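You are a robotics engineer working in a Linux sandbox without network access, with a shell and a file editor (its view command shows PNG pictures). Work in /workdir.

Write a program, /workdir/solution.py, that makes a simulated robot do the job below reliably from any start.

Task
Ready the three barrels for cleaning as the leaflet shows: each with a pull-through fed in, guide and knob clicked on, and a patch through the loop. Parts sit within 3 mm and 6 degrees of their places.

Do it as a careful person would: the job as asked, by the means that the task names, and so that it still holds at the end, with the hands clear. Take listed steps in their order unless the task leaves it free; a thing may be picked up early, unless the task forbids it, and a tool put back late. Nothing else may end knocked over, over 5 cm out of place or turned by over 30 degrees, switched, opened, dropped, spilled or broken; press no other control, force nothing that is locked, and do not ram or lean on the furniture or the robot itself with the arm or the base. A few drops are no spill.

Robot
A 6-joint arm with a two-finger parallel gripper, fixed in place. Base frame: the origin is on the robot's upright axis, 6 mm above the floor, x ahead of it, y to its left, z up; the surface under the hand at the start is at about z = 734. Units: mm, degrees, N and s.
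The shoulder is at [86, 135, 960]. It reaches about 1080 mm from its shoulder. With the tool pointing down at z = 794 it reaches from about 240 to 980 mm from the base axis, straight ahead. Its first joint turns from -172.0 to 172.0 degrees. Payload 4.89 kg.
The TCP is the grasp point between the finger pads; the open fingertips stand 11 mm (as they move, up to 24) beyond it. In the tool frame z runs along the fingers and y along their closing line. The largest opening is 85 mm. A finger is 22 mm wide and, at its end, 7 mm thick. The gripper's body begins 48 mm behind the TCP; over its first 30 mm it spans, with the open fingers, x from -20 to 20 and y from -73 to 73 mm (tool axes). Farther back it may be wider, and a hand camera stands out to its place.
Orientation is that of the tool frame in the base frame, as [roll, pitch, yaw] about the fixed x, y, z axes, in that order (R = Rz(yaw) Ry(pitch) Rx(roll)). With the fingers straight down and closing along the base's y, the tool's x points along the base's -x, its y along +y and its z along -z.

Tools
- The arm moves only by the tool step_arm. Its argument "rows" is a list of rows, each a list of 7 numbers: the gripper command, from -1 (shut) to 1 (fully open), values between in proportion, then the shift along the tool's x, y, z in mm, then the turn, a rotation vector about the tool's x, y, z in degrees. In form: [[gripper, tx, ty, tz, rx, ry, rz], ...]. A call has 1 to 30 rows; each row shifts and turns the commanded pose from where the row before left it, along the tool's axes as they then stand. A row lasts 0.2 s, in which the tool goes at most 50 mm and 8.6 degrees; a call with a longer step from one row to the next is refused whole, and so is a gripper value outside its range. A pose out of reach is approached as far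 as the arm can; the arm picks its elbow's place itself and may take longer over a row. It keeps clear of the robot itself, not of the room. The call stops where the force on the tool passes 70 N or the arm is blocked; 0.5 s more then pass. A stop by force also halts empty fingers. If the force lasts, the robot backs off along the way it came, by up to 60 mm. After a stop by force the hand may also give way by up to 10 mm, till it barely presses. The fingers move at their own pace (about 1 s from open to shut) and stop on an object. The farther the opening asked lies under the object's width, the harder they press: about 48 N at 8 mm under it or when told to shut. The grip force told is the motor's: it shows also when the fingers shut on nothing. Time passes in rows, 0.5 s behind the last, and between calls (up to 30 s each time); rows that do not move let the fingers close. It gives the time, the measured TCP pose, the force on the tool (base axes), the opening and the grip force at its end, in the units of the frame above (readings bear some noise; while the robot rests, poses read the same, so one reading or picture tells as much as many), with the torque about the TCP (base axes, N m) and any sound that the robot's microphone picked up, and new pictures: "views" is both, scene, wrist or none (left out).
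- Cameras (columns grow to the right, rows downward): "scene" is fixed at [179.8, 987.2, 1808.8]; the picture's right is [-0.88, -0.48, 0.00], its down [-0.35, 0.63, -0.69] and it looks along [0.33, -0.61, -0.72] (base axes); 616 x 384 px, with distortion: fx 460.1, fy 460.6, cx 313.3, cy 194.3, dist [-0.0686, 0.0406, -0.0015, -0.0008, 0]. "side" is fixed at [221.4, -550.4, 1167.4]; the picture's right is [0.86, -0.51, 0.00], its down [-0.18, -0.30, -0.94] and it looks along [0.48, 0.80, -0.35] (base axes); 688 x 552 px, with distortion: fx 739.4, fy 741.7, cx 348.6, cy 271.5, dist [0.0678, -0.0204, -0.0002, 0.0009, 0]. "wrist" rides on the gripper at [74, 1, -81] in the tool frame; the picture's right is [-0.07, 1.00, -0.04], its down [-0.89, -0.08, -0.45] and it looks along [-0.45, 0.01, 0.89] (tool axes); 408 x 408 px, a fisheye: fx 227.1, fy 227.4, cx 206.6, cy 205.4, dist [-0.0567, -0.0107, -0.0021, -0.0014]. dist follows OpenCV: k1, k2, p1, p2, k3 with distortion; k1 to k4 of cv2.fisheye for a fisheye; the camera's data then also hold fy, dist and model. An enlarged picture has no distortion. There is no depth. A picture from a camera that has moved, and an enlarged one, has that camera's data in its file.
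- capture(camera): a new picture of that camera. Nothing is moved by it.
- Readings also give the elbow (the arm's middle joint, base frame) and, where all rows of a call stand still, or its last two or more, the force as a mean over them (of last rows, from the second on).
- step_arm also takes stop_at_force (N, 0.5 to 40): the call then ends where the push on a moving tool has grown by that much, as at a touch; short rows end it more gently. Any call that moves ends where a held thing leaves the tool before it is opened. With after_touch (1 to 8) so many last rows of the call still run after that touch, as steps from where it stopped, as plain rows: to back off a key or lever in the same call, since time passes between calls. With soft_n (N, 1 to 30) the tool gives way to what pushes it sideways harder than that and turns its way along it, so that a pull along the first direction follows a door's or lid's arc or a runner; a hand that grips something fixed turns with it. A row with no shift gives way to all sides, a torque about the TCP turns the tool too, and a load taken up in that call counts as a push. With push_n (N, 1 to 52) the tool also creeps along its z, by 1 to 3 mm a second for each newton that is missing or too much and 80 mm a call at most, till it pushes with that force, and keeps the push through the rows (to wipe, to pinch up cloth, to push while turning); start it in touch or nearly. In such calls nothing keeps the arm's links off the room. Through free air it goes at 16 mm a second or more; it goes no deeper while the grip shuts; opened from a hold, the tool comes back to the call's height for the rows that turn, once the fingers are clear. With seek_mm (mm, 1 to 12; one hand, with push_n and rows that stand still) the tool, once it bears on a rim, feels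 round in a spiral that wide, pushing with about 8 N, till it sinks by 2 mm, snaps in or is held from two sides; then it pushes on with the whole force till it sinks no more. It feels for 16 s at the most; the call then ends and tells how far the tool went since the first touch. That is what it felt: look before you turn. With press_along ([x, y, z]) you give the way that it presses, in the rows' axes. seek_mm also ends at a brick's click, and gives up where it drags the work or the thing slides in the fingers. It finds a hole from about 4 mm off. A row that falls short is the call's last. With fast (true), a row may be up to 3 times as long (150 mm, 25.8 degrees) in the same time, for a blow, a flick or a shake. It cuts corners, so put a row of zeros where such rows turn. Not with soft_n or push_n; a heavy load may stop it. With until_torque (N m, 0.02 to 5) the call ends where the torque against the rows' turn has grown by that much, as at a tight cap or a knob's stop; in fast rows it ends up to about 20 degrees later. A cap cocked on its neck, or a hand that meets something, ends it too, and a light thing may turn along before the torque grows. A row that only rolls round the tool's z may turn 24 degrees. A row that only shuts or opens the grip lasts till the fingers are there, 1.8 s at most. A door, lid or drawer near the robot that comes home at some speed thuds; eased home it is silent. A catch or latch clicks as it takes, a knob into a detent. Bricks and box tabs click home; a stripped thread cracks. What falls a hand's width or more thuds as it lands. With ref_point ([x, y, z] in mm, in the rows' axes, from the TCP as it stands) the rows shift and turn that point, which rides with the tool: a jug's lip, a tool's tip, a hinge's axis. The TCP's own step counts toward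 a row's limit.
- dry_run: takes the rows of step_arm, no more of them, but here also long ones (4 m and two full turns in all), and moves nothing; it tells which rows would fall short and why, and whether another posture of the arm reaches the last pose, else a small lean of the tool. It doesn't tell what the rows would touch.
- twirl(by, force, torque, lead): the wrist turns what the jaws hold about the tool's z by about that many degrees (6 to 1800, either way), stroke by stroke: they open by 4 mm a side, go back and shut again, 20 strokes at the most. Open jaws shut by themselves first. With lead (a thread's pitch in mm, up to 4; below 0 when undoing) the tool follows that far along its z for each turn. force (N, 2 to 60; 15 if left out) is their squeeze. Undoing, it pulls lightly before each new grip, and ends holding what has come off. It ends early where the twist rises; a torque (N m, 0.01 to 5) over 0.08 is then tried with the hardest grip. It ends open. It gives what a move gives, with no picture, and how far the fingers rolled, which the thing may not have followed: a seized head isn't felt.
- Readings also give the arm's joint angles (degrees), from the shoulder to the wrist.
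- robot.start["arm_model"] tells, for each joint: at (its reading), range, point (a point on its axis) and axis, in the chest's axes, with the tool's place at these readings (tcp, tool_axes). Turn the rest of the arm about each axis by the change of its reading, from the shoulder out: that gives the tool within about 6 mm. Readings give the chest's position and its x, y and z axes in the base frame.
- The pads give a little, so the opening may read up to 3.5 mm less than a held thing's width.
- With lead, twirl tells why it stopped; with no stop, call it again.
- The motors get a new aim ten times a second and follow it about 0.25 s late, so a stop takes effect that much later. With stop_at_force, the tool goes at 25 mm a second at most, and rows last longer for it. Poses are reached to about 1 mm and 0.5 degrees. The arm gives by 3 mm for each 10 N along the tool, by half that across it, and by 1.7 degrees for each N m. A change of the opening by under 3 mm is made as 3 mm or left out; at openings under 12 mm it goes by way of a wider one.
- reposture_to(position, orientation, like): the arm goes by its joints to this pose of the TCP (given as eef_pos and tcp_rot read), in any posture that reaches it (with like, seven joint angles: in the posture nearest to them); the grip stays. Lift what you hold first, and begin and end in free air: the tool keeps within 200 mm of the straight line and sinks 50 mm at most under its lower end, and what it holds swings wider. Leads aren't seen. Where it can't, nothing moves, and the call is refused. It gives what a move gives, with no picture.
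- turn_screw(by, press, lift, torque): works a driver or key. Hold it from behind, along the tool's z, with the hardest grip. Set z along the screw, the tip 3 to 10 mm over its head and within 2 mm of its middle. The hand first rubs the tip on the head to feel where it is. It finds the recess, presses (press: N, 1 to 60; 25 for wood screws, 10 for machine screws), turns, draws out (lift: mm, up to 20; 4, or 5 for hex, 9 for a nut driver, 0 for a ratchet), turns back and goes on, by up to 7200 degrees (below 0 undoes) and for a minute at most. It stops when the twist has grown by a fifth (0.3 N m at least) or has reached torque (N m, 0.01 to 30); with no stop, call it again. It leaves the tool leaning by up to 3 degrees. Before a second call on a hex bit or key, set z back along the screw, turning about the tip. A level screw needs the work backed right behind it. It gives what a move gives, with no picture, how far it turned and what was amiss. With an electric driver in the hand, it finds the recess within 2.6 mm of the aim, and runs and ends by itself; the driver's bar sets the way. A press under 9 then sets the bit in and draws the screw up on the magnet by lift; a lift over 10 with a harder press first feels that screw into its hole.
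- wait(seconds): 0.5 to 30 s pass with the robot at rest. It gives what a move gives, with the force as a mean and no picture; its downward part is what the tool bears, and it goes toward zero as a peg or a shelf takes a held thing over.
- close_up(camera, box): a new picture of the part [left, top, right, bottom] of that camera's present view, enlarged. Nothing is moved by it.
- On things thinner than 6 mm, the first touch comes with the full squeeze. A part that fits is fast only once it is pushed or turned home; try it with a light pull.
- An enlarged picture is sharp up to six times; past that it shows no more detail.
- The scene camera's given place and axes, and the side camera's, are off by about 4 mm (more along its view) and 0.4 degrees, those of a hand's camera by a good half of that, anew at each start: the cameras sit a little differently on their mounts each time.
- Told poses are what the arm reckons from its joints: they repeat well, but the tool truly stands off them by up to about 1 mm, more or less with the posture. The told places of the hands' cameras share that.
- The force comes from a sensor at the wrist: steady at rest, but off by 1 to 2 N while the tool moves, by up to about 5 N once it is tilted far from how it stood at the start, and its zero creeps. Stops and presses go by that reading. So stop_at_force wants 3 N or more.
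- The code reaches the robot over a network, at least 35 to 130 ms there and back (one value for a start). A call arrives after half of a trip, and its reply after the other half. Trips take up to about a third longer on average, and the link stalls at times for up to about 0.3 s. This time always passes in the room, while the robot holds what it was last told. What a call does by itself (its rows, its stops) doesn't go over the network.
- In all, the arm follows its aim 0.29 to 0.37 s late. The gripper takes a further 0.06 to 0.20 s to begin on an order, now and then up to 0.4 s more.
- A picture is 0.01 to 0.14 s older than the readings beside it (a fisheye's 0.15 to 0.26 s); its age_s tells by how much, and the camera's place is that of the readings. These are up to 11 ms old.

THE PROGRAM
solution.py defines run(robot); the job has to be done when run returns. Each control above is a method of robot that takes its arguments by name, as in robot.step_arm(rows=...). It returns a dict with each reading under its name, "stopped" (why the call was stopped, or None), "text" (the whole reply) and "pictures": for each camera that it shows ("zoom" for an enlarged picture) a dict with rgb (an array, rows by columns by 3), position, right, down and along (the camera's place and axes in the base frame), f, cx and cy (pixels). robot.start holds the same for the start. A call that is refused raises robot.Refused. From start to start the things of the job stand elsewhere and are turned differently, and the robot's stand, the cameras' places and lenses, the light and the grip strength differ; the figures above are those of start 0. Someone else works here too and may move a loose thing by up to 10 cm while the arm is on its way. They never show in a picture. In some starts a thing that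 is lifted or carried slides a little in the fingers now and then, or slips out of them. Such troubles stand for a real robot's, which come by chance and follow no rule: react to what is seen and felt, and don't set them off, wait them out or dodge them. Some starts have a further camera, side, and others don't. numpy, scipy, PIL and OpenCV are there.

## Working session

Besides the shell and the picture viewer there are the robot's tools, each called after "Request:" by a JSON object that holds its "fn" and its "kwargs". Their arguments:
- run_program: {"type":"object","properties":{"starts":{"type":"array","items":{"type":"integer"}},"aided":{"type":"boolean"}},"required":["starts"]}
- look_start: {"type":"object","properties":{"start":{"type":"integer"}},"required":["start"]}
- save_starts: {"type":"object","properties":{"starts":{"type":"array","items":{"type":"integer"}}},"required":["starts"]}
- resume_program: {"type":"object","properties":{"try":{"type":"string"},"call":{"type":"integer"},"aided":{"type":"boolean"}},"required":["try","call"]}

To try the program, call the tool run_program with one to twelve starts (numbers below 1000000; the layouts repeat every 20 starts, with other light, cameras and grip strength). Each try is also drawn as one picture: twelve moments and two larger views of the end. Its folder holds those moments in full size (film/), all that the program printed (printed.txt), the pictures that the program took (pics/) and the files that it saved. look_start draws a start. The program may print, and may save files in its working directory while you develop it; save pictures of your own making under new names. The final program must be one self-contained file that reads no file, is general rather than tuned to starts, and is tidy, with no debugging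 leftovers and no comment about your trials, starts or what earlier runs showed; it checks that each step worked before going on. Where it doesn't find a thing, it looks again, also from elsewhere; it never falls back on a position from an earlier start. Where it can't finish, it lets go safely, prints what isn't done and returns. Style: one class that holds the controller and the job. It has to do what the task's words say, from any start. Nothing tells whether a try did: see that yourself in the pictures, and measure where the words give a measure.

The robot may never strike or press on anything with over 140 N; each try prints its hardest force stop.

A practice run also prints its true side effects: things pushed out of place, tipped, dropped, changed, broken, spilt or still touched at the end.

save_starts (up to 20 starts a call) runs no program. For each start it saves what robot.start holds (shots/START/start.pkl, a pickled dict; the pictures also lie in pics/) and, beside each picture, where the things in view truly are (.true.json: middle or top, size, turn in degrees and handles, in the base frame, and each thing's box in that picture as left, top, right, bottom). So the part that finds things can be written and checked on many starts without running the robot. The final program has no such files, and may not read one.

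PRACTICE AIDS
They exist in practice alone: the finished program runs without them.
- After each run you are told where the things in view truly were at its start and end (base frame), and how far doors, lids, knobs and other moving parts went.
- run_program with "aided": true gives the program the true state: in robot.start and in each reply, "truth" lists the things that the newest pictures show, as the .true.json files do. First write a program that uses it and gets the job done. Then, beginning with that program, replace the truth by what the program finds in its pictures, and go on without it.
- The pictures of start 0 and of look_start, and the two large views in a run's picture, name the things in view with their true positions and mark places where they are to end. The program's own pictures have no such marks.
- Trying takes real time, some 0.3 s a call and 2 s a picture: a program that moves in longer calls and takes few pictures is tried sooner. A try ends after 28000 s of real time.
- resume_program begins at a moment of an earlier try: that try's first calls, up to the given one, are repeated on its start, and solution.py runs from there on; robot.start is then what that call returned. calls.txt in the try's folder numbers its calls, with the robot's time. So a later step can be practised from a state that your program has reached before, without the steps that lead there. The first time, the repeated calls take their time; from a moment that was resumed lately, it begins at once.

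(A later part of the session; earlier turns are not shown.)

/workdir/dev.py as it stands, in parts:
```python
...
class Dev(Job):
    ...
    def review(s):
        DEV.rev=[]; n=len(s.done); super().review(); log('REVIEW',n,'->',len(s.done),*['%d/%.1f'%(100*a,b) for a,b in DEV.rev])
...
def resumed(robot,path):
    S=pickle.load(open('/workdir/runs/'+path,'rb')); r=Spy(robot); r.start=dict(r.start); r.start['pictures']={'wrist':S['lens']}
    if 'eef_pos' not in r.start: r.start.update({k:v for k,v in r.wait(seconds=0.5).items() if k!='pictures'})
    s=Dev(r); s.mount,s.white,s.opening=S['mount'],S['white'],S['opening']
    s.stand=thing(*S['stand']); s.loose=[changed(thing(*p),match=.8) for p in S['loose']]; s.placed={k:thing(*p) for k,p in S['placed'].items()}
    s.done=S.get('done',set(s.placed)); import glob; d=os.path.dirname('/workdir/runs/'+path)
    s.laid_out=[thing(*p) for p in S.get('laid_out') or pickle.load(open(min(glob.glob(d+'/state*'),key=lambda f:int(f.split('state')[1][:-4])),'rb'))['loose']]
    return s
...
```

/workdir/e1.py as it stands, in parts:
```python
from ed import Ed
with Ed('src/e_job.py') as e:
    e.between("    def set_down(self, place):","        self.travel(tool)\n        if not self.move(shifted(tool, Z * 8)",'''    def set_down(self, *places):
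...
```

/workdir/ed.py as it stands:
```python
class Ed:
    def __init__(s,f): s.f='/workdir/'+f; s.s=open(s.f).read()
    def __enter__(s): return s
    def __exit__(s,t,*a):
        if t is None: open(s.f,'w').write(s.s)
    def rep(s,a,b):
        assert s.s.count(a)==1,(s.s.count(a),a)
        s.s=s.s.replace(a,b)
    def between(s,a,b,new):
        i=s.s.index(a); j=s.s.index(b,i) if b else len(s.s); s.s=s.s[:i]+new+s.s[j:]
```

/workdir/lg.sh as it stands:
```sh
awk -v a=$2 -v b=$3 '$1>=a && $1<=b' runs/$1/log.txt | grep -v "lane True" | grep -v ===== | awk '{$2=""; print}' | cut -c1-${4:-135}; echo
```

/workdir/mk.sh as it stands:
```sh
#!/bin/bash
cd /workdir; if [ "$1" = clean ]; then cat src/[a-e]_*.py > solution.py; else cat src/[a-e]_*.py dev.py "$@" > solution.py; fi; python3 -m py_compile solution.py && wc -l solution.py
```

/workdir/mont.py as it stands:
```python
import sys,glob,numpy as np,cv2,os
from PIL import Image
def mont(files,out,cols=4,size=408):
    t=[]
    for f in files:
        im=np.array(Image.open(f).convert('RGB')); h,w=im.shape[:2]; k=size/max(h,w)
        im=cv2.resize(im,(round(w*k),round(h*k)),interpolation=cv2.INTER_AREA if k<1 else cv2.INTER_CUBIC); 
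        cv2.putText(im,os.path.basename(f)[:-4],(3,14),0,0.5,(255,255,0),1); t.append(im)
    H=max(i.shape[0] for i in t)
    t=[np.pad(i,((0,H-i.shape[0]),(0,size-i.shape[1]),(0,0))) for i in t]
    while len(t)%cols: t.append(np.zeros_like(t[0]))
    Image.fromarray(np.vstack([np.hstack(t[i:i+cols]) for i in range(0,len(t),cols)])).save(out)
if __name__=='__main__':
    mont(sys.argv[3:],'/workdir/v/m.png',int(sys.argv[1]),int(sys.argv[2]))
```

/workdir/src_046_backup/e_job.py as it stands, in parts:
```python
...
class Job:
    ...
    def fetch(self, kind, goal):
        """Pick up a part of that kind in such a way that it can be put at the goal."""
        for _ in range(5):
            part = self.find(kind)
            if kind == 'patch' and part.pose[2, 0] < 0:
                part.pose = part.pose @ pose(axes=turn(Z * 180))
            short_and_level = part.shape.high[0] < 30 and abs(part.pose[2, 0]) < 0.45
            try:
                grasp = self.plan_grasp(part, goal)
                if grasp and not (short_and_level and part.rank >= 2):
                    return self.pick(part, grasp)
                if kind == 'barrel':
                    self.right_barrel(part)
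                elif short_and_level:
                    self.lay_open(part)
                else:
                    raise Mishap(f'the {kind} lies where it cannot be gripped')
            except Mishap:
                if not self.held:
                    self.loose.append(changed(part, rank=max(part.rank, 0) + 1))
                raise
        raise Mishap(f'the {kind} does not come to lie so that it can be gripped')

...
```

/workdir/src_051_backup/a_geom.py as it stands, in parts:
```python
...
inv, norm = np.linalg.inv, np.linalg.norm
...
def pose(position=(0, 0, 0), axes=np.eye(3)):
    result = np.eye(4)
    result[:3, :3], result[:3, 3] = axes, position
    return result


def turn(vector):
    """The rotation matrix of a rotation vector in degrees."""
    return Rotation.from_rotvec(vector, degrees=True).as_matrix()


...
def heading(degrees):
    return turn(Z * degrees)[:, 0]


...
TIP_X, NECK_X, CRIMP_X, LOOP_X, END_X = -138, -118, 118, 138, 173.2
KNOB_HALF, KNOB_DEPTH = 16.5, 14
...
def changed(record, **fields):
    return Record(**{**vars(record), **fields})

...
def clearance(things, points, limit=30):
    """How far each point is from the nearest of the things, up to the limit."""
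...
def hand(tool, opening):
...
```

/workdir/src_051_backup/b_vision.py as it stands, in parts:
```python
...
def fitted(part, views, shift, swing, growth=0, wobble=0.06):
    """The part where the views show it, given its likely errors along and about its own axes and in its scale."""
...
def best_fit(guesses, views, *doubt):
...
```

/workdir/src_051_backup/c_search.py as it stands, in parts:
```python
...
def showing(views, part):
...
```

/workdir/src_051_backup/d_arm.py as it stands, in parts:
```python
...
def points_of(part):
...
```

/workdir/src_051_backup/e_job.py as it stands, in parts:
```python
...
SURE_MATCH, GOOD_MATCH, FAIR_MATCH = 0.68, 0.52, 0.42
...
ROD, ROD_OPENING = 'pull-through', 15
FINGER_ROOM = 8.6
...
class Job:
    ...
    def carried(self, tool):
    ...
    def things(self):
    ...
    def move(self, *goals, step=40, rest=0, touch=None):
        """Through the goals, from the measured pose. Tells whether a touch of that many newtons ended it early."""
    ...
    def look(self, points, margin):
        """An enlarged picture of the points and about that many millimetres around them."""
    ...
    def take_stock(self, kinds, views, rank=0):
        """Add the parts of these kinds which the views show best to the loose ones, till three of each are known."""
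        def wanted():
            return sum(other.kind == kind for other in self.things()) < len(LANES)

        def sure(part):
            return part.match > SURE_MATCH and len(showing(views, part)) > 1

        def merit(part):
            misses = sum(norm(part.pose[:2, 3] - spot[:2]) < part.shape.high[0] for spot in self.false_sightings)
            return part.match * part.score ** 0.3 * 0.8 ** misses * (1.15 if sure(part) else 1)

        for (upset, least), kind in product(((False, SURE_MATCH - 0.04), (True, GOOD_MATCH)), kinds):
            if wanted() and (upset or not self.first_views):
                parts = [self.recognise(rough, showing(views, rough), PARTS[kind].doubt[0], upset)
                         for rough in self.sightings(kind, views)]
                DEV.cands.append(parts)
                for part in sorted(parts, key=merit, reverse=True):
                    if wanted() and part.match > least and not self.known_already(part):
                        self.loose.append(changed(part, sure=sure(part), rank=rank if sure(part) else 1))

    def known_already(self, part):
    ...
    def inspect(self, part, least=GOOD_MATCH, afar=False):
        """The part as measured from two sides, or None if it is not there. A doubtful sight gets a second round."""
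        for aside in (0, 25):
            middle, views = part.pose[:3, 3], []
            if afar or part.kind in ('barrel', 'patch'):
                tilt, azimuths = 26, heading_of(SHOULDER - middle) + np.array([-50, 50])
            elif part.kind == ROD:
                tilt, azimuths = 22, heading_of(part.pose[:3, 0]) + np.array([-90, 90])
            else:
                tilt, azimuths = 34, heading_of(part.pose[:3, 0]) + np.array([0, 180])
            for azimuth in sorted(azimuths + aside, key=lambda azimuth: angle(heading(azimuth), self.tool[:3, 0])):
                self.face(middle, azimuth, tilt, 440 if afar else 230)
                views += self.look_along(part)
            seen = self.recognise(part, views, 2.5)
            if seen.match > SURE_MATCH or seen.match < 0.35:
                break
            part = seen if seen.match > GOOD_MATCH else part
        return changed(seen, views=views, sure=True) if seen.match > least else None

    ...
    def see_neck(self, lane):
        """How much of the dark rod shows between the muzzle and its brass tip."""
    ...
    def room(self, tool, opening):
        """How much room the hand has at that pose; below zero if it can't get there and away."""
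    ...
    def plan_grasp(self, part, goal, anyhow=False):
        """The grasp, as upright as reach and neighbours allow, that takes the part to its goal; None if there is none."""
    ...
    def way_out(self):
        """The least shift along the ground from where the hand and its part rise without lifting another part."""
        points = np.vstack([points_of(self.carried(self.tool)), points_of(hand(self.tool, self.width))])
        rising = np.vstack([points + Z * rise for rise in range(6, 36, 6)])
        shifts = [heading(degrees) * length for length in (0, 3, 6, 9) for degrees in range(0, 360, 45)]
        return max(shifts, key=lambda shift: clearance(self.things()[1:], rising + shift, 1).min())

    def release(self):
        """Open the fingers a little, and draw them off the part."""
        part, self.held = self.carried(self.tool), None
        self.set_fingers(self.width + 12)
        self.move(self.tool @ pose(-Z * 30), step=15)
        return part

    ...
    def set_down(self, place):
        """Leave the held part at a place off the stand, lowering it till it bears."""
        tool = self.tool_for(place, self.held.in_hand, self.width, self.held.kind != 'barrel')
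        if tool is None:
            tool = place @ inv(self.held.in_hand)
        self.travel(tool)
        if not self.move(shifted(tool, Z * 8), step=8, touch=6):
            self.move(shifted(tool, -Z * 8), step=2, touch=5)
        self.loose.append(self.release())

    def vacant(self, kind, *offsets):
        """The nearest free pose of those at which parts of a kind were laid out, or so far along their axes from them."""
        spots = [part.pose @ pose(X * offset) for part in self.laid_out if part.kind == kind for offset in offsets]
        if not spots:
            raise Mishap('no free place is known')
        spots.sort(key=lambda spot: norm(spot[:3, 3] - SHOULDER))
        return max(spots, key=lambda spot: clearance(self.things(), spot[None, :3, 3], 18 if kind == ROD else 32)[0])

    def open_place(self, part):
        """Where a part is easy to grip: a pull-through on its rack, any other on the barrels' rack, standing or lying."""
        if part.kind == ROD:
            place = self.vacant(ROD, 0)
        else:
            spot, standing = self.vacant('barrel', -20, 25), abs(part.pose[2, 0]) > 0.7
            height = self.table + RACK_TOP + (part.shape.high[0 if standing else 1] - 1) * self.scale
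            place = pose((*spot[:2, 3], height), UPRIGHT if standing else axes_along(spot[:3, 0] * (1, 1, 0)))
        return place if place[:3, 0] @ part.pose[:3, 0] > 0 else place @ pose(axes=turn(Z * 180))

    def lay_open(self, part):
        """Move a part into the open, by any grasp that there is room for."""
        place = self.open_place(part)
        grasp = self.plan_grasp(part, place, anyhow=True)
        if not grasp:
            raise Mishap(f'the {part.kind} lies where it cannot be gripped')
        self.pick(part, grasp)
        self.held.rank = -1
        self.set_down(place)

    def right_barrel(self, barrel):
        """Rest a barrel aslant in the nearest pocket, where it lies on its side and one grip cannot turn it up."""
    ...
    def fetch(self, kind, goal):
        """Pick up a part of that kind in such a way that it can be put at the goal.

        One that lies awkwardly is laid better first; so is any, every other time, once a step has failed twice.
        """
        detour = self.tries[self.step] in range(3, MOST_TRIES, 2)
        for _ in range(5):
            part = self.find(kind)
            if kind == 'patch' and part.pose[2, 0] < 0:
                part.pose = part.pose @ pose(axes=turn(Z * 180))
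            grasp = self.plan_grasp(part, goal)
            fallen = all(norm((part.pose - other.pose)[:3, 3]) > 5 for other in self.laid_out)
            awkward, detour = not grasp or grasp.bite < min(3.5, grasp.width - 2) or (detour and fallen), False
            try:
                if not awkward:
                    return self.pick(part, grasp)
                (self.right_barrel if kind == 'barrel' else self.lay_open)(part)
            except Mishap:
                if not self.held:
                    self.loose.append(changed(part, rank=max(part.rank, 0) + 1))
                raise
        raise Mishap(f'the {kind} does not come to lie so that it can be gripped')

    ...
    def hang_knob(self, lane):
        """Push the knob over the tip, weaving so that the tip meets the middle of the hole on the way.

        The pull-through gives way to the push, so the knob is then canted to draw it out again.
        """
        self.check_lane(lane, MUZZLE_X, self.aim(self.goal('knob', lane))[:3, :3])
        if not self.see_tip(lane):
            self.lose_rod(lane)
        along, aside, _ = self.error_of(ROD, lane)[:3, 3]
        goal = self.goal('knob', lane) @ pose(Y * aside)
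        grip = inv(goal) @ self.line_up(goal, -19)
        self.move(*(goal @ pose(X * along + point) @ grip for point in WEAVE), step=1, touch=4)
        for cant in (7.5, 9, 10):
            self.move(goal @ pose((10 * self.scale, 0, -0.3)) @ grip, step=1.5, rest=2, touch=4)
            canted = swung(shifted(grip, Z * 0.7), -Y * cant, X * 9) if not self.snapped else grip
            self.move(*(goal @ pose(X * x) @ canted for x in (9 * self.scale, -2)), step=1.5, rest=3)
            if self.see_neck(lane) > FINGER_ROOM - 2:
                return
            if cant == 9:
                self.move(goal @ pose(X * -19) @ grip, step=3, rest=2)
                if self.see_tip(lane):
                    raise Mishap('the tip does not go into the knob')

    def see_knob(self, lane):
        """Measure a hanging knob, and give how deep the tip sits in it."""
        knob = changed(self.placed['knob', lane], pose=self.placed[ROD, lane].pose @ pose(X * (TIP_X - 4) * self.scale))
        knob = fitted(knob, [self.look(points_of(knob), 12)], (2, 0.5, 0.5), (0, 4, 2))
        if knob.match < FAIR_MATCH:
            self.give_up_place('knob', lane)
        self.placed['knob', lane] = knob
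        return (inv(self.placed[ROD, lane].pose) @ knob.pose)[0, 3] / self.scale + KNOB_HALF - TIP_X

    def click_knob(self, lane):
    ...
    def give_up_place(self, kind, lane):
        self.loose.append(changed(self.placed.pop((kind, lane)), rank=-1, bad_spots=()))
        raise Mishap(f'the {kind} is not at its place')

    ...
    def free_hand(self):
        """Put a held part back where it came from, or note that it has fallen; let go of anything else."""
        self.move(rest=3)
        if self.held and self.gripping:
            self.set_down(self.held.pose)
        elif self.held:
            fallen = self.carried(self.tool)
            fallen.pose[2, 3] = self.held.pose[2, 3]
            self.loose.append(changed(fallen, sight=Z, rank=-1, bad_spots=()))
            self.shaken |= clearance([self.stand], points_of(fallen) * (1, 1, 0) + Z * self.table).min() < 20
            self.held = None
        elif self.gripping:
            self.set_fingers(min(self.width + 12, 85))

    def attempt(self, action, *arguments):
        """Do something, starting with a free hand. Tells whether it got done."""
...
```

View /workdir/v/m.png

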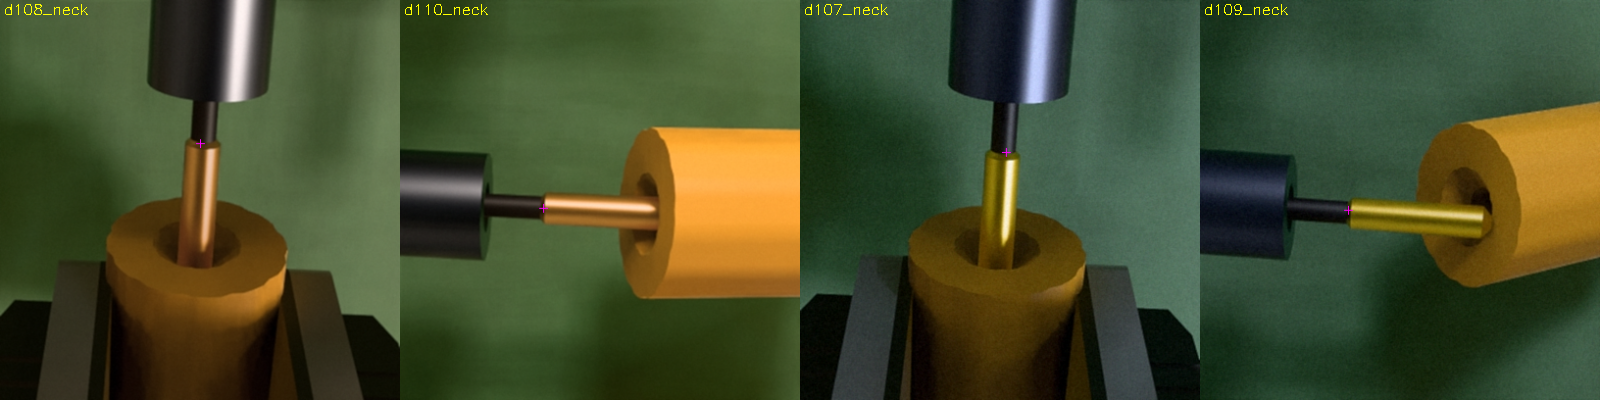

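```bash
cd /workdir && bash lg.sh 053_start121 530 870 135 | grep -v " held 0.[6-9]\| wide 0\|STOP" | head -90
```

```text
539  loop True 0.64 [ 0.1 -0.1 0. ] roll -23 d114_rod
548  inspect knob [816. 380.3 760. ] -0.55/50 by [ -2. 0.4 -18.1] [ 0.6 -54.4 -1.3] d115_ins
568  stock knob [622.6 559.4 756.6] 0.81 [978.5 121.1 750.4] 0.69
576  inspect knob [978.8 122.2 752.9] -0.45/50 by [-1.4 -1. 2.1] [-24.3 -17.8 92.1] d116_ins
596  stock knob [622.6 559.4 756.6] 0.81 [816.9 382.3 764.6] 0.83
600  inspect knob [816.5 382.8 766.1] 0.84/2 by [ 0.6 -0.1 1.5] [ 0. -0.3 -1.2] d117_ins
600  grasp [ 0. -0. 19.1] tilt 8 j6 -67 room 6.9 open 33 back 0.0 roll 15 -> 0 0.0s
614  tip True 0.62 [ 7.5 0.9 -0. ] roll 0 knob [37.5 0.1 80.3] d120_rod
626  neck 18.6 knob [-1.3 1.7 -0.5] [0 0 0 0 0 0 0 0 0 0 0 6 6 6 6 6] d123_neck
632  neck 15.5 [-2 5 5 5 5 0 0 0 1 7 9 8 8 8 8 8] d125_neck
633  knob depth 15.2 0.46 [-4.6 0.1 -0.3] [-0. 8.7 0.3]
650  neck 15.5 [-2 5 5 5 6 0 0 0 1 8 8 8 8 8 8 8] d127_neck
651  knob depth 15.9 0.42 [-4. 0.1 -0.1] [0. 6.6 0.1]
674  neck 15.1 [-2 6 6 5 6 0 0 0 1 9 9 9 8 8 9 8] d129_neck
675  knob depth 15.4 0.45 [-4.1 0.2 -0.1] [-0. 9. 0.3]
697  neck 15.2 [-2 6 6 6 6 0 0 0 1 9 9 8 8 8 8 8] d131_neck
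698  knob depth 15.5 0.47 [-4. 0.2 -0.2] [0. 9.1 0.3]
721  neck 15.1 [-2 5 6 6 0 0 0 0 1 9 8 8 8 8 8 8] d133_neck
722  knob depth 15.6 0.46 [-3.9 0.2 -0.2] [-0. 9.4 0.4]
745  neck 15.2 [-2 5 6 0 0 0 0 0 1 9 9 9 9 9 9 9] d135_neck
746  knob depth 15.5 0.44 [-4. -0.8 -0.5] [0. 8.5 0.5]
749  loop False 0.21 [-5.5 0. -0.3] roll 0 d137_rod
750  loop False 0.25 [-5.5 0. -0.3] roll 0 d138_rod
750  MISHAP the loop is not over the cup
754  neck 15.1 [-2 5 6 0 0 0 0 0 1 9 9 9 9 9 9 9] d140_neck
755  MISHAP the knob is not at its place
760  inspect knob [817.6 377.5 760.8] 0.77/25 by [ 6.7 2.7 -16.5] [ 0. -7.9 -0.9] d141_ins
760  grasp [ 0. 0. 19.1] tilt 0 j6 -72 room 5.6 open 33 back 0.0 roll -0 -> 0 0.0s
772  tip False 0.25 [-5.1 0.1 -0.3] roll -0 knob [-14.8 0.2 68.6] d144_rod
772  MISHAP the loop is not over the cup
788  REVIEW 10 -> 7 82/0.5 41/0.8 85/0.4 79/0.6 27/0.9 82/0.8 77/1.1 77/0.4 15/0.4 76/1.1
794  inspect barrel [811.5 254. 781.3] 0.79/82 by [-0.3 -4.3 0.8] [44.6 -1.5 -2.6] d146_ins
794  MISHAP the barrel is not at its place
801  inspect barrel [811.6 254. 781.5] 0.78/2 by [-0. 0.2 0. ] [-0. 0. -0.] d147_ins
801  grasp [-23.4 0. 18.2] tilt 25 j6 -79 room 5.7 open 25 back 0.0 roll 45 -> 0 0.0s
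801  grasp [-0. 0. 18.2] tilt 1 j6 -78 room 10.0 open 25 back 0.0 roll 45 -> 45 0.0s
822  held 0.52 SLID w 12.2 [-1.3 -0.1 -6.5] [2.5 0. 0.4] d152_held
829  held 0.45 SLID w 12.2 [-1.4 -0.1 -6.3] [1. 0. 0.2] d154_held
836  held 0.35 SLID w 12.2 [-0.9 -0.1 -8.2] [-0. -0. 0.3] d156_held
836  MISHAP the barrel is not in the fingers as it should be
851  inspect barrel [810.8 253.6 780.9] 0.71/2 by [ 0.6 -7. -5.8] [11.2 -0. 0. ] d157_ins
851  grasp [-23.4 0. 18.2] tilt 36 j6 -80 room 2.1 open 25 back 0.0 roll 56 -> 0 0.2s
867  MISHAP the barrel cannot be put in place as it is held
```

```bash
cd /workdir && awk '$1>=601 && $1<=613' runs/053_start121/moves.txt | cut -c1-130; awk '$1>=600 && $1<=633' runs/053_start121/log.txt | cut -c1-140 | grep "lane\|held\|STOP"; python mont.py 3 500 runs/053_start121/d117_ins.png runs/053_start121/d118_held.png runs/053_start121/d119_lane.png
```

```text
601 [817.8, 394.1, 850.2] [179.8, -7.9, -93.4] F [0.07, -0.48, 0.66] M [0.08, 0.03, 0.01] w 33.2 0.2 29 
603 [816.0, 384.7, 784.3] [179.6, -7.4, -93.3] F [0.1, 0.3, 0.1] M [-0.04, 0.02, 0.03] w 33.2 0.1 10 8
604 [817.5, 385.3, 784.6] [179.3, -8.1, -92.8] F [0.0, 0.0, 0.7] M [0.01, 0.02, -0.01] w 33.2 0.1 2 
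605 [816.6, 385.3, 785.5] [179.6, -7.6, -93.3] F [0.0, -0.3, 0.4] M [0.04, 0.01, 0.01] w 33.2 0.0 2 
606 [816.6, 385.4, 785.0] [179.6, -7.6, -93.3] F [0.2, -0.5, 0.4] M [0.07, 0.04, 0.01] w 33.2 0.0 2 
607 [816.6, 385.4, 785.1] [179.6, -7.6, -93.3] F [0.31, -0.39, 0.42] M [0.05, 0.08, 0.01] w 20.3 60.6 3 
610 [822.7, 379.1, 809.5] [179.6, -7.6, -93.3] F [0.1, -0.1, -1.1] M [0.01, 0.04, -0.01] w 20.3 59.8 5 
611 [822.7, 379.5, 852.9] [179.4, -8.0, -93.3] F [0.9, 2.0, -1.1] M [0.01, 0.11, -0.01] w 20.3 60.4 2 
612 [816.0, 329.9, 875.2] [180.0, 35.0, -89.8] F [-1.11, -0.6, -0.99] M [0.24, -0.18, -0.07] w 20.3 60.9 8 
608  958  held 0.80  w 20.3 [0.  0.1 0.1] [0.  0.1 0. ]  d118_held
613  963  lane True 0.70 0.70 0.69 0.45 [-0.5 -0.2  0. ] [ 0.  0. -0.] barrel [0.9 0.3] d119_lane
616  965  held 0.79  w 20.3 [-0.2 -0.   0.2] [0. 0. 0.]  d121_held
618  968  held 0.68  w 20.3 [-0.1 -0.   0. ] [ 0.  -0.   0.1]  d122_held
631  994  lane True 0.74 0.35 0.36 0.56 [ 0.7 -0.1  0. ] [ 0.   0.  -0.2] barrel [0.7 0.3] d124_lane
```

View /workdir/v/m.png

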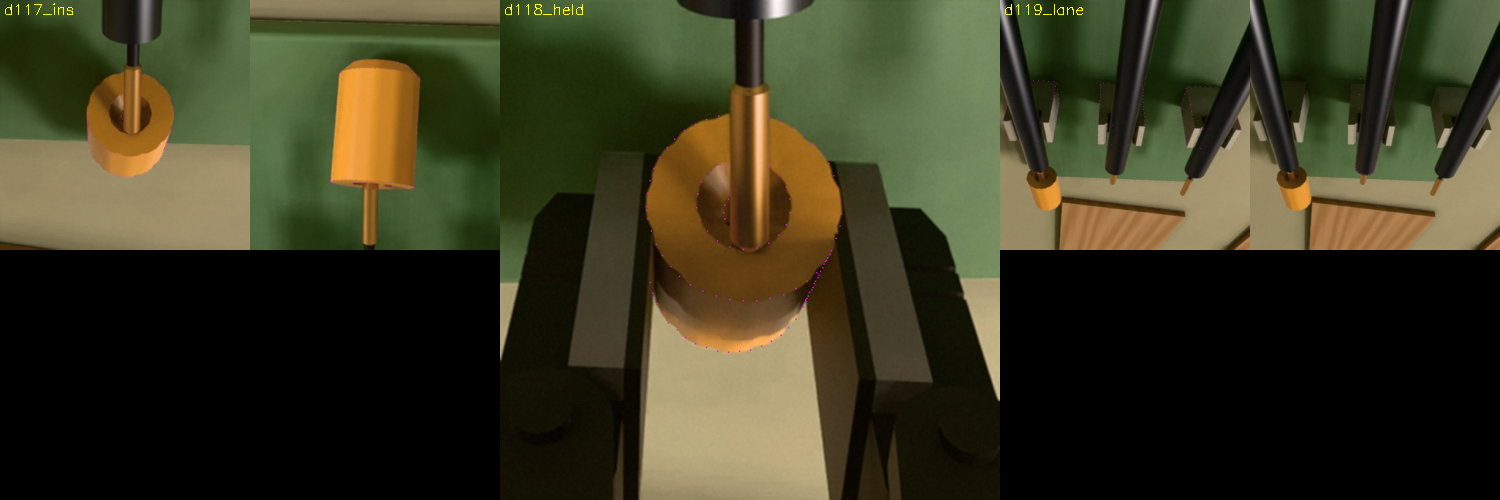

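```bash
cd /workdir && grep -n "def clearance" -A10 src/a_geom.py && python - <<'EOF'
from ed import Ed
with Ed('src/e_job.py') as e:
    e.between('''        points = np.vstack([points_of(self.carried(self.tool)), points_of(hand(self.tool, self.width))])''','''    def release(self):''','''        def room(shift):
            others = self.things()[0 if shift.any() else 1:]
            way = (shift + np.outer(range(6, 36, 4), Z))[:, None]
            return min([clearance(others, points_of(part) + way, 1).min() for part in moving] +
                       [clearance(moving, points_of(other) - way, 3).min() - 2 for other in others])

        moving = self.carried(self.tool), hand(self.tool, self.width)
        shifts = [heading(degrees) * length for length in (3, 6, 10, 15) for degrees in range(0, 360, 45)]
        return 0 * X if room(0 * X) > 0 else max([0 * X] + shifts, key=room)

''')
    e.rep('''        for cant in (7.5, 9, 10):
            self.move(goal @ pose((10 * self.scale, 0, -0.3)) @ grip, step=1.5, rest=2, touch=4)
''','''        for cant, height in ((7.5, -0.3), (9, 0.3), (10, 0)):
            self.move(goal @ pose((10 * self.scale, 0, height)) @ grip, step=1.5, rest=2, touch=4)
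''')
    e.rep('''            if self.see_neck(lane) > FINGER_ROOM - 2:
''','''            if self.see_neck(lane) > FINGER_ROOM - 2 and self.tip_depth(lane, self.carried(self.tool)) > KNOB_DEPTH - 4:
''')
    e.rep('''    def see_knob(self, lane):''','''    def tip_depth(self, lane, knob):
        return (inv(self.placed[ROD, lane].pose) @ knob.pose)[0, 3] / self.scale + KNOB_HALF - TIP_X

    def see_knob(self, lane):''')
    e.rep('''        self.placed['knob', lane] = knob
        return (inv(self.placed[ROD, lane].pose) @ knob.pose)[0, 3] / self.scale + KNOB_HALF - TIP_X
''','''        self.placed['knob', lane] = knob
        return self.tip_depth(lane, knob)
''')
    e.rep('''        def sure(part):
            return part.match > SURE_MATCH and len(showing(views, part)) > 1
''','''        def seen_twice(part):
            return len(showing(views, part)) > 1
''')
    e.rep("(1.15 if sure(part) else 1)","(1.15 if seen_twice(part) else 1)")
    e.rep('''                        self.loose.append(changed(part, sure=sure(part), rank=rank if sure(part) else 1))
''','''                        likely = seen_twice(part) and part.match > SURE_MATCH
                        sure = likely and part.match > SURE_MATCH + 0.05
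                        self.loose.append(changed(part, sure=sure, rank=rank if likely else 1))
''')
    e.rep('''        """Leave the held part at a place off the stand, lowering it till it bears."""''','''        """Leave the held part at a place off the stand, or else where it came from, lowering it till it bears."""''')
    e.rep("            tool = place @ inv(self.held.in_hand)\n","            tool = self.held.pose @ inv(self.held.in_hand)\n")
    e.between('''        """Where a part is easy to grip: a pull-through''','''        if part.kind == ROD:
            place = self.vacant(ROD, 0)''','''        """Where a part is easy to grip: a long one on its own rack, a short one on the barrels', standing or lying."""
        if part.kind == 'barrel':
            return self.vacant('barrel', 0)
''')
    e.rep('''        grasp = self.plan_grasp(part, place, anyhow=True)
        if not grasp:
''','''        grasp = self.plan_grasp(part, place, anyhow=part.kind != 'barrel')
        if not grasp and part.kind == 'barrel':
            return self.right_barrel(part)
        if not grasp:
''')
    e.rep('''            fallen = all(norm((part.pose - other.pose)[:3, 3]) > 5 for other in self.laid_out)
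            awkward, detour = not grasp or grasp.bite < min(3.5, grasp.width - 2) or (detour and fallen), False
''','''            awkward = not grasp or grasp.bite < min(3.5, grasp.width - 2) or (detour and self.astray(part))
            detour = False
''')
    e.rep("                (self.right_barrel if kind == 'barrel' else self.lay_open)(part)\n","                self.lay_open(part)\n")
    e.rep('''    def vacant(self, kind, *offsets):''','''    def astray(self, part):
        """Whether a part lies, or lay when it was taken, elsewhere than any was laid out."""
        return all(norm((part.pose - other.pose)[:3, 3]) > 5 for other in self.laid_out)

    def vacant(self, kind, *offsets):''')
    e.rep('''        """Put a held part back where it came from, or note''','''        """Put a held part aside, or note''')
    e.rep("            self.set_down(self.held.pose)\n","            self.set_down(self.open_place(self.held) if self.astray(self.held) else self.held.pose)\n")
EOF
cat stress.py
```

```text
185:def clearance(things, points, limit=30):
186-    """How far each point is from the nearest of the things, up to the limit."""
187-    nearest = np.full(points.shape[:-1], float(limit))
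188-    for other in things:
189-        local = apply(inv(frame_of(other)), points)
190-        near = ((local > other.shape.low - limit) & (local < other.shape.high + limit)).all(-1)
191-        if near.any():
192-            nearest[near] = np.minimum(nearest[near], distance_to(other.shape.solids, local[near]) * other.scale)
193-    return nearest
194-
195-
class Clumsy(Dev):
    """Practice only: lets go of a lifted part now and then."""
    def pick(s,*a,**k):
        super().pick(*a,**k); s.fresh=True
    def travel(s,goal,opening=None):
        if s.held and getattr(s,'fresh',0):
            s.fresh=False
            if RNG.random()<0.4 and s.drops[s.held.kind]<2:
                s.drops[s.held.kind]+=1
                up=s.lifted(s.tool)
                if RNG.random()<0.5: s.move(shifted(s.tool,(up-s.tool)[:3,3]*RNG.random()))
                else:
                    P=path(up,s.lifted(goal),40); s.move(up,P[RNG.integers(len(P))])
                o=s.opening; s.set_fingers(s.width+14); s.set_fingers(o)
                raise Mishap('INJECTED '+s.held.kind)
        super().travel(goal,opening)
    def report(s,m): log('MISHAP',m)
def main(robot):
    global RNG
    RNG=np.random.default_rng(int(robot.start['pictures']['wrist']['rgb'].sum()))
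    s=Clumsy(Spy(robot)); s.drops=Counter(); s.run(); final(s)
```

```bash
cd /workdir && ls runs/053_start121/state5* runs/053_start121/state4*; cat > x.py <<'EOF'
def main(robot):
    s=resumed(robot,'053_start121/state512.pkl'); s.attempt(s.install,'knob',0); s.review()
EOF
./mk.sh x.py
```

```text
runs/053_start121/state406.pkl
runs/053_start121/state478.pkl
runs/053_start121/state513.pkl
1741 solution.py
```

Request:
{"fn": "resume_program", "kwargs": {"try": "053_start121", "call": 512}}

```text
start 121: the program ran to its end; ended at 776 s after 0 calls; force stops 0; side effects: none; picture: runs/054_start121/film.png
truly, at the start (base frame, mm): cleaning stand middle [815.0, 237.0, 762.0], turned -90.0 degrees; pistol barrel middle [763.0, 555.0, 761.0], turned -98.0 degrees; pull-through middle [655.0, 202.0, 761.0], turned 2.0 degrees; rolled patch middle [643.0, 11.0, 771.0], turned -120.0 degrees; pistol barrel middle [812.0, 548.0, 761.0], turned -98.0 degrees; pull-through middle [684.0, 203.0, 761.0], turned 2.0 degrees; rolled patch middle [641.0, -27.0, 771.0], turned -168.0 degrees; pistol barrel middle [861.0, 541.0, 761.0], turned -98.0 degrees; pull-through middle [712.0, 204.0, 761.0], turned 2.0 degrees; rolled patch middle [643.0, -67.0, 771.0], turned 56.0 degrees; bore guide middle [734.0, -115.0, 756.0], turned 120.0 degrees; pull knob middle [622.0, 560.0, 757.0], turned 179.0 degrees; bore guide middle [781.0, -88.0, 756.0], turned 120.0 degrees; pull knob middle [621.0, 516.0, 757.0], turned 179.0 degrees; bore guide middle [829.0, -60.0, 756.0], turned 120.0 degrees; pull knob middle [620.0, 433.0, 757.0], turned 179.0 degrees
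truly, at the end (base frame, mm): cleaning stand middle [815.0, 237.0, 762.0], turned -90.0 degrees; pistol barrel middle [865.0, 254.0, 777.0], turned -90.0 degrees; pull-through middle [865.0, 229.0, 780.0], turned 0.0 degrees; rolled patch middle [643.0, 11.0, 771.0], turned -120.0 degrees; pistol barrel middle [816.0, 253.0, 777.0], turned -90.0 degrees; pull-through middle [816.0, 226.0, 780.0], turned 1.0 degrees; rolled patch middle [641.0, -27.0, 771.0], turned -168.0 degrees; pistol barrel middle [765.0, 254.0, 777.0], turned -90.0 degrees; pull-through middle [765.0, 230.0, 780.0], turned 1.0 degrees; rolled patch middle [643.0, -67.0, 771.0], turned 56.0 degrees; bore guide middle [865.0, 157.0, 782.0], turned -55.0 degrees; pull knob middle [622.0, 560.0, 757.0], turned 179.0 degrees; bore guide middle [816.0, 156.0, 782.0], turned -179.0 degrees; pull knob middle [816.0, 381.0, 776.0], turned 53.0 degrees; bore guide middle [765.0, 157.0, 782.0], turned -1.0 degrees; pull knob middle [866.0, 377.0, 780.0], turned 68.0 degrees
EXC FileNotFoundError(2, 'No such file or directory')
calls 0 pics 0 real 0 cpu 1
```

```bash
cd /workdir && bash lg.sh 054_start121 0 870 135 | grep -v " held 0.[6-9]\| wide 0\|STOP" | head -50
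```

```text
0  Traceback (most recent call last):
```

```bash
cd /workdir && python - <<'EOF'
from ed import Ed
with Ed('src/e_job.py') as e:
    e.rep('''        knob = fitted(knob, [self.look(points_of(knob), 12)], (2, 0.5, 0.5), (0, 4, 2))
''','''        drooping = changed(knob, pose=knob.pose @ pose((-4, 0, -3), turn(Y * -14)))
        knob = best_fit([knob, drooping], [self.look(points_of(knob), 12)], (2, 0.5, 0.5), (0, 4, 2))
''')
EOF
sed -i s/state512/state513/ x.py; ./mk.sh x.py
```

```text
1742 solution.py
```

Request:
{"fn": "resume_program", "kwargs": {"try": "053_start121", "call": 513}}

```text
start 121: the program ran to its end; ended at 843 s after 43 calls; force stops 0; side effects: none; picture: runs/055_start121/film.png
truly, at the start (base frame, mm): cleaning stand middle [815.0, 237.0, 762.0], turned -90.0 degrees; pistol barrel middle [763.0, 555.0, 761.0], turned -98.0 degrees; pull-through middle [655.0, 202.0, 761.0], turned 2.0 degrees; rolled patch middle [643.0, 11.0, 771.0], turned -120.0 degrees; pistol barrel middle [812.0, 548.0, 761.0], turned -98.0 degrees; pull-through middle [684.0, 203.0, 761.0], turned 2.0 degrees; rolled patch middle [641.0, -27.0, 771.0], turned -168.0 degrees; pistol barrel middle [861.0, 541.0, 761.0], turned -98.0 degrees; pull-through middle [712.0, 204.0, 761.0], turned 2.0 degrees; rolled patch middle [643.0, -67.0, 771.0], turned 56.0 degrees; bore guide middle [734.0, -115.0, 756.0], turned 120.0 degrees; pull knob middle [622.0, 560.0, 757.0], turned 179.0 degrees; bore guide middle [781.0, -88.0, 756.0], turned 120.0 degrees; pull knob middle [621.0, 516.0, 757.0], turned 179.0 degrees; bore guide middle [829.0, -60.0, 756.0], turned 120.0 degrees; pull knob middle [620.0, 433.0, 757.0],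 turned 179.0 degrees
truly, at the end (base frame, mm): cleaning stand middle [815.0, 237.0, 762.0], turned -90.0 degrees; pistol barrel middle [865.0, 254.0, 777.0], turned -90.0 degrees; pull-through middle [865.0, 229.0, 780.0], turned 0.0 degrees; rolled patch middle [643.0, 11.0, 771.0], turned -120.0 degrees; pistol barrel middle [816.0, 253.0, 777.0], turned -90.0 degrees; pull-through middle [815.0, 220.0, 780.0], turned 1.0 degrees; rolled patch middle [641.0, -27.0, 771.0], turned -168.0 degrees; pistol barrel middle [765.0, 254.0, 777.0], turned -90.0 degrees; pull-through middle [765.0, 230.0, 780.0], turned 1.0 degrees; rolled patch middle [643.0, -67.0, 771.0], turned 56.0 degrees; bore guide middle [865.0, 157.0, 782.0], turned -55.0 degrees; pull knob middle [891.0, 426.0, 749.0], turned 150.0 degrees; bore guide middle [816.0, 156.0, 782.0], turned -178.0 degrees; pull knob middle [809.0, 369.0, 761.0], turned 163.0 degrees; bore guide middle [765.0, 157.0, 782.0], turned -1.0 degrees; pull knob middle [866.0, 377.0, 780.0], turned 68.0 degrees
34 the knob met something on the way down
calls 43 pics 15 real 58 cpu 5
```

```bash
cd /workdir && bash lg.sh 055_start121 0 870 135 | grep -v " held 0.[6-9]\| wide 0\|STOP" | head -50
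```

```text
3  loop True 0.59 [ 2.3 0.5 -0.4] roll -21 d002_rod
12  loop True 0.67 [-0.1 -0.3 0. ] roll -23 d003_rod
17  inspect knob [622.6 559.9 756.6] 0.81/2 by [ 0.5 -0. -0. ] [-0. -0.1 0.2] d004_ins
17  grasp [ 0. -0. 19.1] tilt 0 j6 126 room 10.0 open 33 back 0.0 roll -0 -> 0 0.0s
31  tip True 0.69 [-0. -0.9 -0. ] roll -0 knob [-14.4 -0.1 68.1] d007_rod
34  MISHAP the knob met something on the way down
43  REVIEW 10 -> 9 77/0.8 80/0.7 83/1.1 82/0.3 80/1.0 75/0.3 80/0.9 76/0.7 54/5.3 71/0.6
```

```bash
cd /workdir && python - <<'EOF'
from ed import Ed
with Ed('dev.py') as e:
    e.rep("    return s\ndef truth","    for p in s.loose: p.rank=-s.astray(p)\n    return s\ndef truth")
EOF
sed -i 's/s.review()/s.attempt(s.review)/' x.py; ./mk.sh x.py
```

```text
1743 solution.py
```

Request:
{"fn": "resume_program", "kwargs": {"try": "053_start121", "call": 513}}

```text
start 121: the program ran to its end; ended at 958 s after 110 calls; force stops 0; side effects: none; picture: runs/056_start121/film.png
truly, at the start (base frame, mm): cleaning stand middle [815.0, 237.0, 762.0], turned -90.0 degrees; pistol barrel middle [763.0, 555.0, 761.0], turned -98.0 degrees; pull-through middle [655.0, 202.0, 761.0], turned 2.0 degrees; rolled patch middle [643.0, 11.0, 771.0], turned -120.0 degrees; pistol barrel middle [812.0, 548.0, 761.0], turned -98.0 degrees; pull-through middle [684.0, 203.0, 761.0], turned 2.0 degrees; rolled patch middle [641.0, -27.0, 771.0], turned -168.0 degrees; pistol barrel middle [861.0, 541.0, 761.0], turned -98.0 degrees; pull-through middle [712.0, 204.0, 761.0], turned 2.0 degrees; rolled patch middle [643.0, -67.0, 771.0], turned 56.0 degrees; bore guide middle [734.0, -115.0, 756.0], turned 120.0 degrees; pull knob middle [622.0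, 560.0, 757.0], turned 179.0 degrees; bore guide middle [781.0, -88.0, 756.0], turned 120.0 degrees; pull knob middle [621.0, 516.0, 757.0], turned 179.0 degrees; bore guide middle [829.0, -60.0, 756.0], turned 120.0 degrees; pull knob middle [620.0, 433.0, 757.0], turned 179.0 degrees
truly, at the end (base frame, mm): cleaning stand middle [815.0, 237.0, 762.0], turned -90.0 degrees; pistol barrel middle [865.0, 254.0, 777.0], turned -90.0 degrees; pull-through middle [865.0, 229.0, 780.0], turned 0.0 degrees; rolled patch middle [643.0, 11.0, 771.0], turned -120.0 degrees; pistol barrel middle [816.0, 254.0, 777.0], turned -90.0 degrees; pull-through middle [815.0, 230.0, 780.0], turned 0.0 degrees; rolled patch middle [641.0, -27.0, 771.0], turned -168.0 degrees; pistol barrel middle [765.0, 254.0, 777.0], turned -90.0 degrees; pull-through middle [765.0, 230.0, 780.0], turned 1.0 degrees; rolled patch middle [643.0, -67.0, 771.0], turned 56.0 degrees; bore guide middle [865.0, 157.0, 782.0], turned -55.0 degrees; pull knob middle [622.0, 560.0, 757.0], turned 179.0 degrees; bore guide middle [815.0, 157.0, 782.0], turned -179.0 degrees; pull knob middle [816.0, 378.0, 780.0], turned 135.0 degrees; bore guide middle [765.0, 157.0, 782.0], turned -1.0 degrees; pull knob middle [866.0, 377.0, 780.0], turned 68.0 degrees
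calls 110 pics 41 real 151 cpu 18
```

```bash
cd /workdir && bash lg.sh 056_start121 0 870 135 | grep -v " held 0.[6-9]\| wide 0\|STOP" | head -50
```

```text
3  loop True 0.59 [ 2.2 0.5 -0.4] roll -21 d002_rod
13  loop True 0.62 [ 0.6 -0.6 0.4] roll -25 d003_rod
22  inspect knob [816.7 379.3 756.4] -0.48/50 by [ -1.5 1.1 -21.8] [ 0.2 -60.8 -0.2] d004_ins
42  stock knob [622.6 559.4 756.6] 0.80 [817.5 382.2 764.5] 0.83
46  inspect knob [816.8 382.6 765.7] 0.80/2 by [ 0.4 -0.6 1.2] [-0. -0.3 -0.7] d005_ins
46  grasp [ 0. 0. 19.1] tilt 19 j6 -62 room 6.9 open 33 back 0.0 roll 3 -> 0 0.0s
58  tip True 0.81 [ 1.3 0.3 -0. ] roll 0 knob [16.1 0.2 78.9] d008_rod
69  neck 11.5 knob [-2.3 -0.3 -1.1] [-1 -1 -1 -1 -1 0 0 6 6 6 6 6 5 5 8 8] d011_neck
75  neck 11.3 [-2 0 0 0 0 0 0 6 6 6 6 8 8 8 8 8] d013_neck
76  knob depth 12.0 0.82 [-3.4 -0.5 0. ] [ 0. -4.4 -1. ]
87  heard: snap [0.1, 0.0, 5.8]
94  neck 10.0 [-2 0 0 0 0 0 4 6 6 8 8 8 8 8 8 8] d015_neck
95  knob depth 14.6 0.89 [ 0.2 -0.4 1. ] [-0. -0.9 -0.1]
98  loop True 0.55 [-0.6 -1. 0.9] roll -23 d017_rod
102  inspect knob [816.2 377.9 779.1] 0.82/2 by [ 0.1 -0.3 0.6] [ 0. 0.3 -0.1] d018_ins
102  AT knob 0 [ 0.1 -0.3 0.6] [ 0. 0.3 -0.1]
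110  REVIEW 11 -> 11 79/0.5 80/0.7 84/0.8 81/0.2 79/0.7 81/0.3 73/0.1 74/1.0 75/0.6 77/0.7 75/1.3
```

```bash
cd /workdir && python - <<'EOF'
from ed import Ed
with Ed('src/e_job.py') as e:
    e.rep("changed(self.placed.pop((kind, lane)), rank=-1, bad_spots=())","changed(self.placed.pop((kind, lane)), sight=Z, rank=-1, bad_spots=())")
EOF
sed -i 's/RNG.random()<0.4 and/RNG.random()<{"barrel":.6,"patch":.5,"guide":.25}.get(s.held.kind,.12) and/' stress.py; ./mk.sh stress.py
```

```text
1762 solution.py
```

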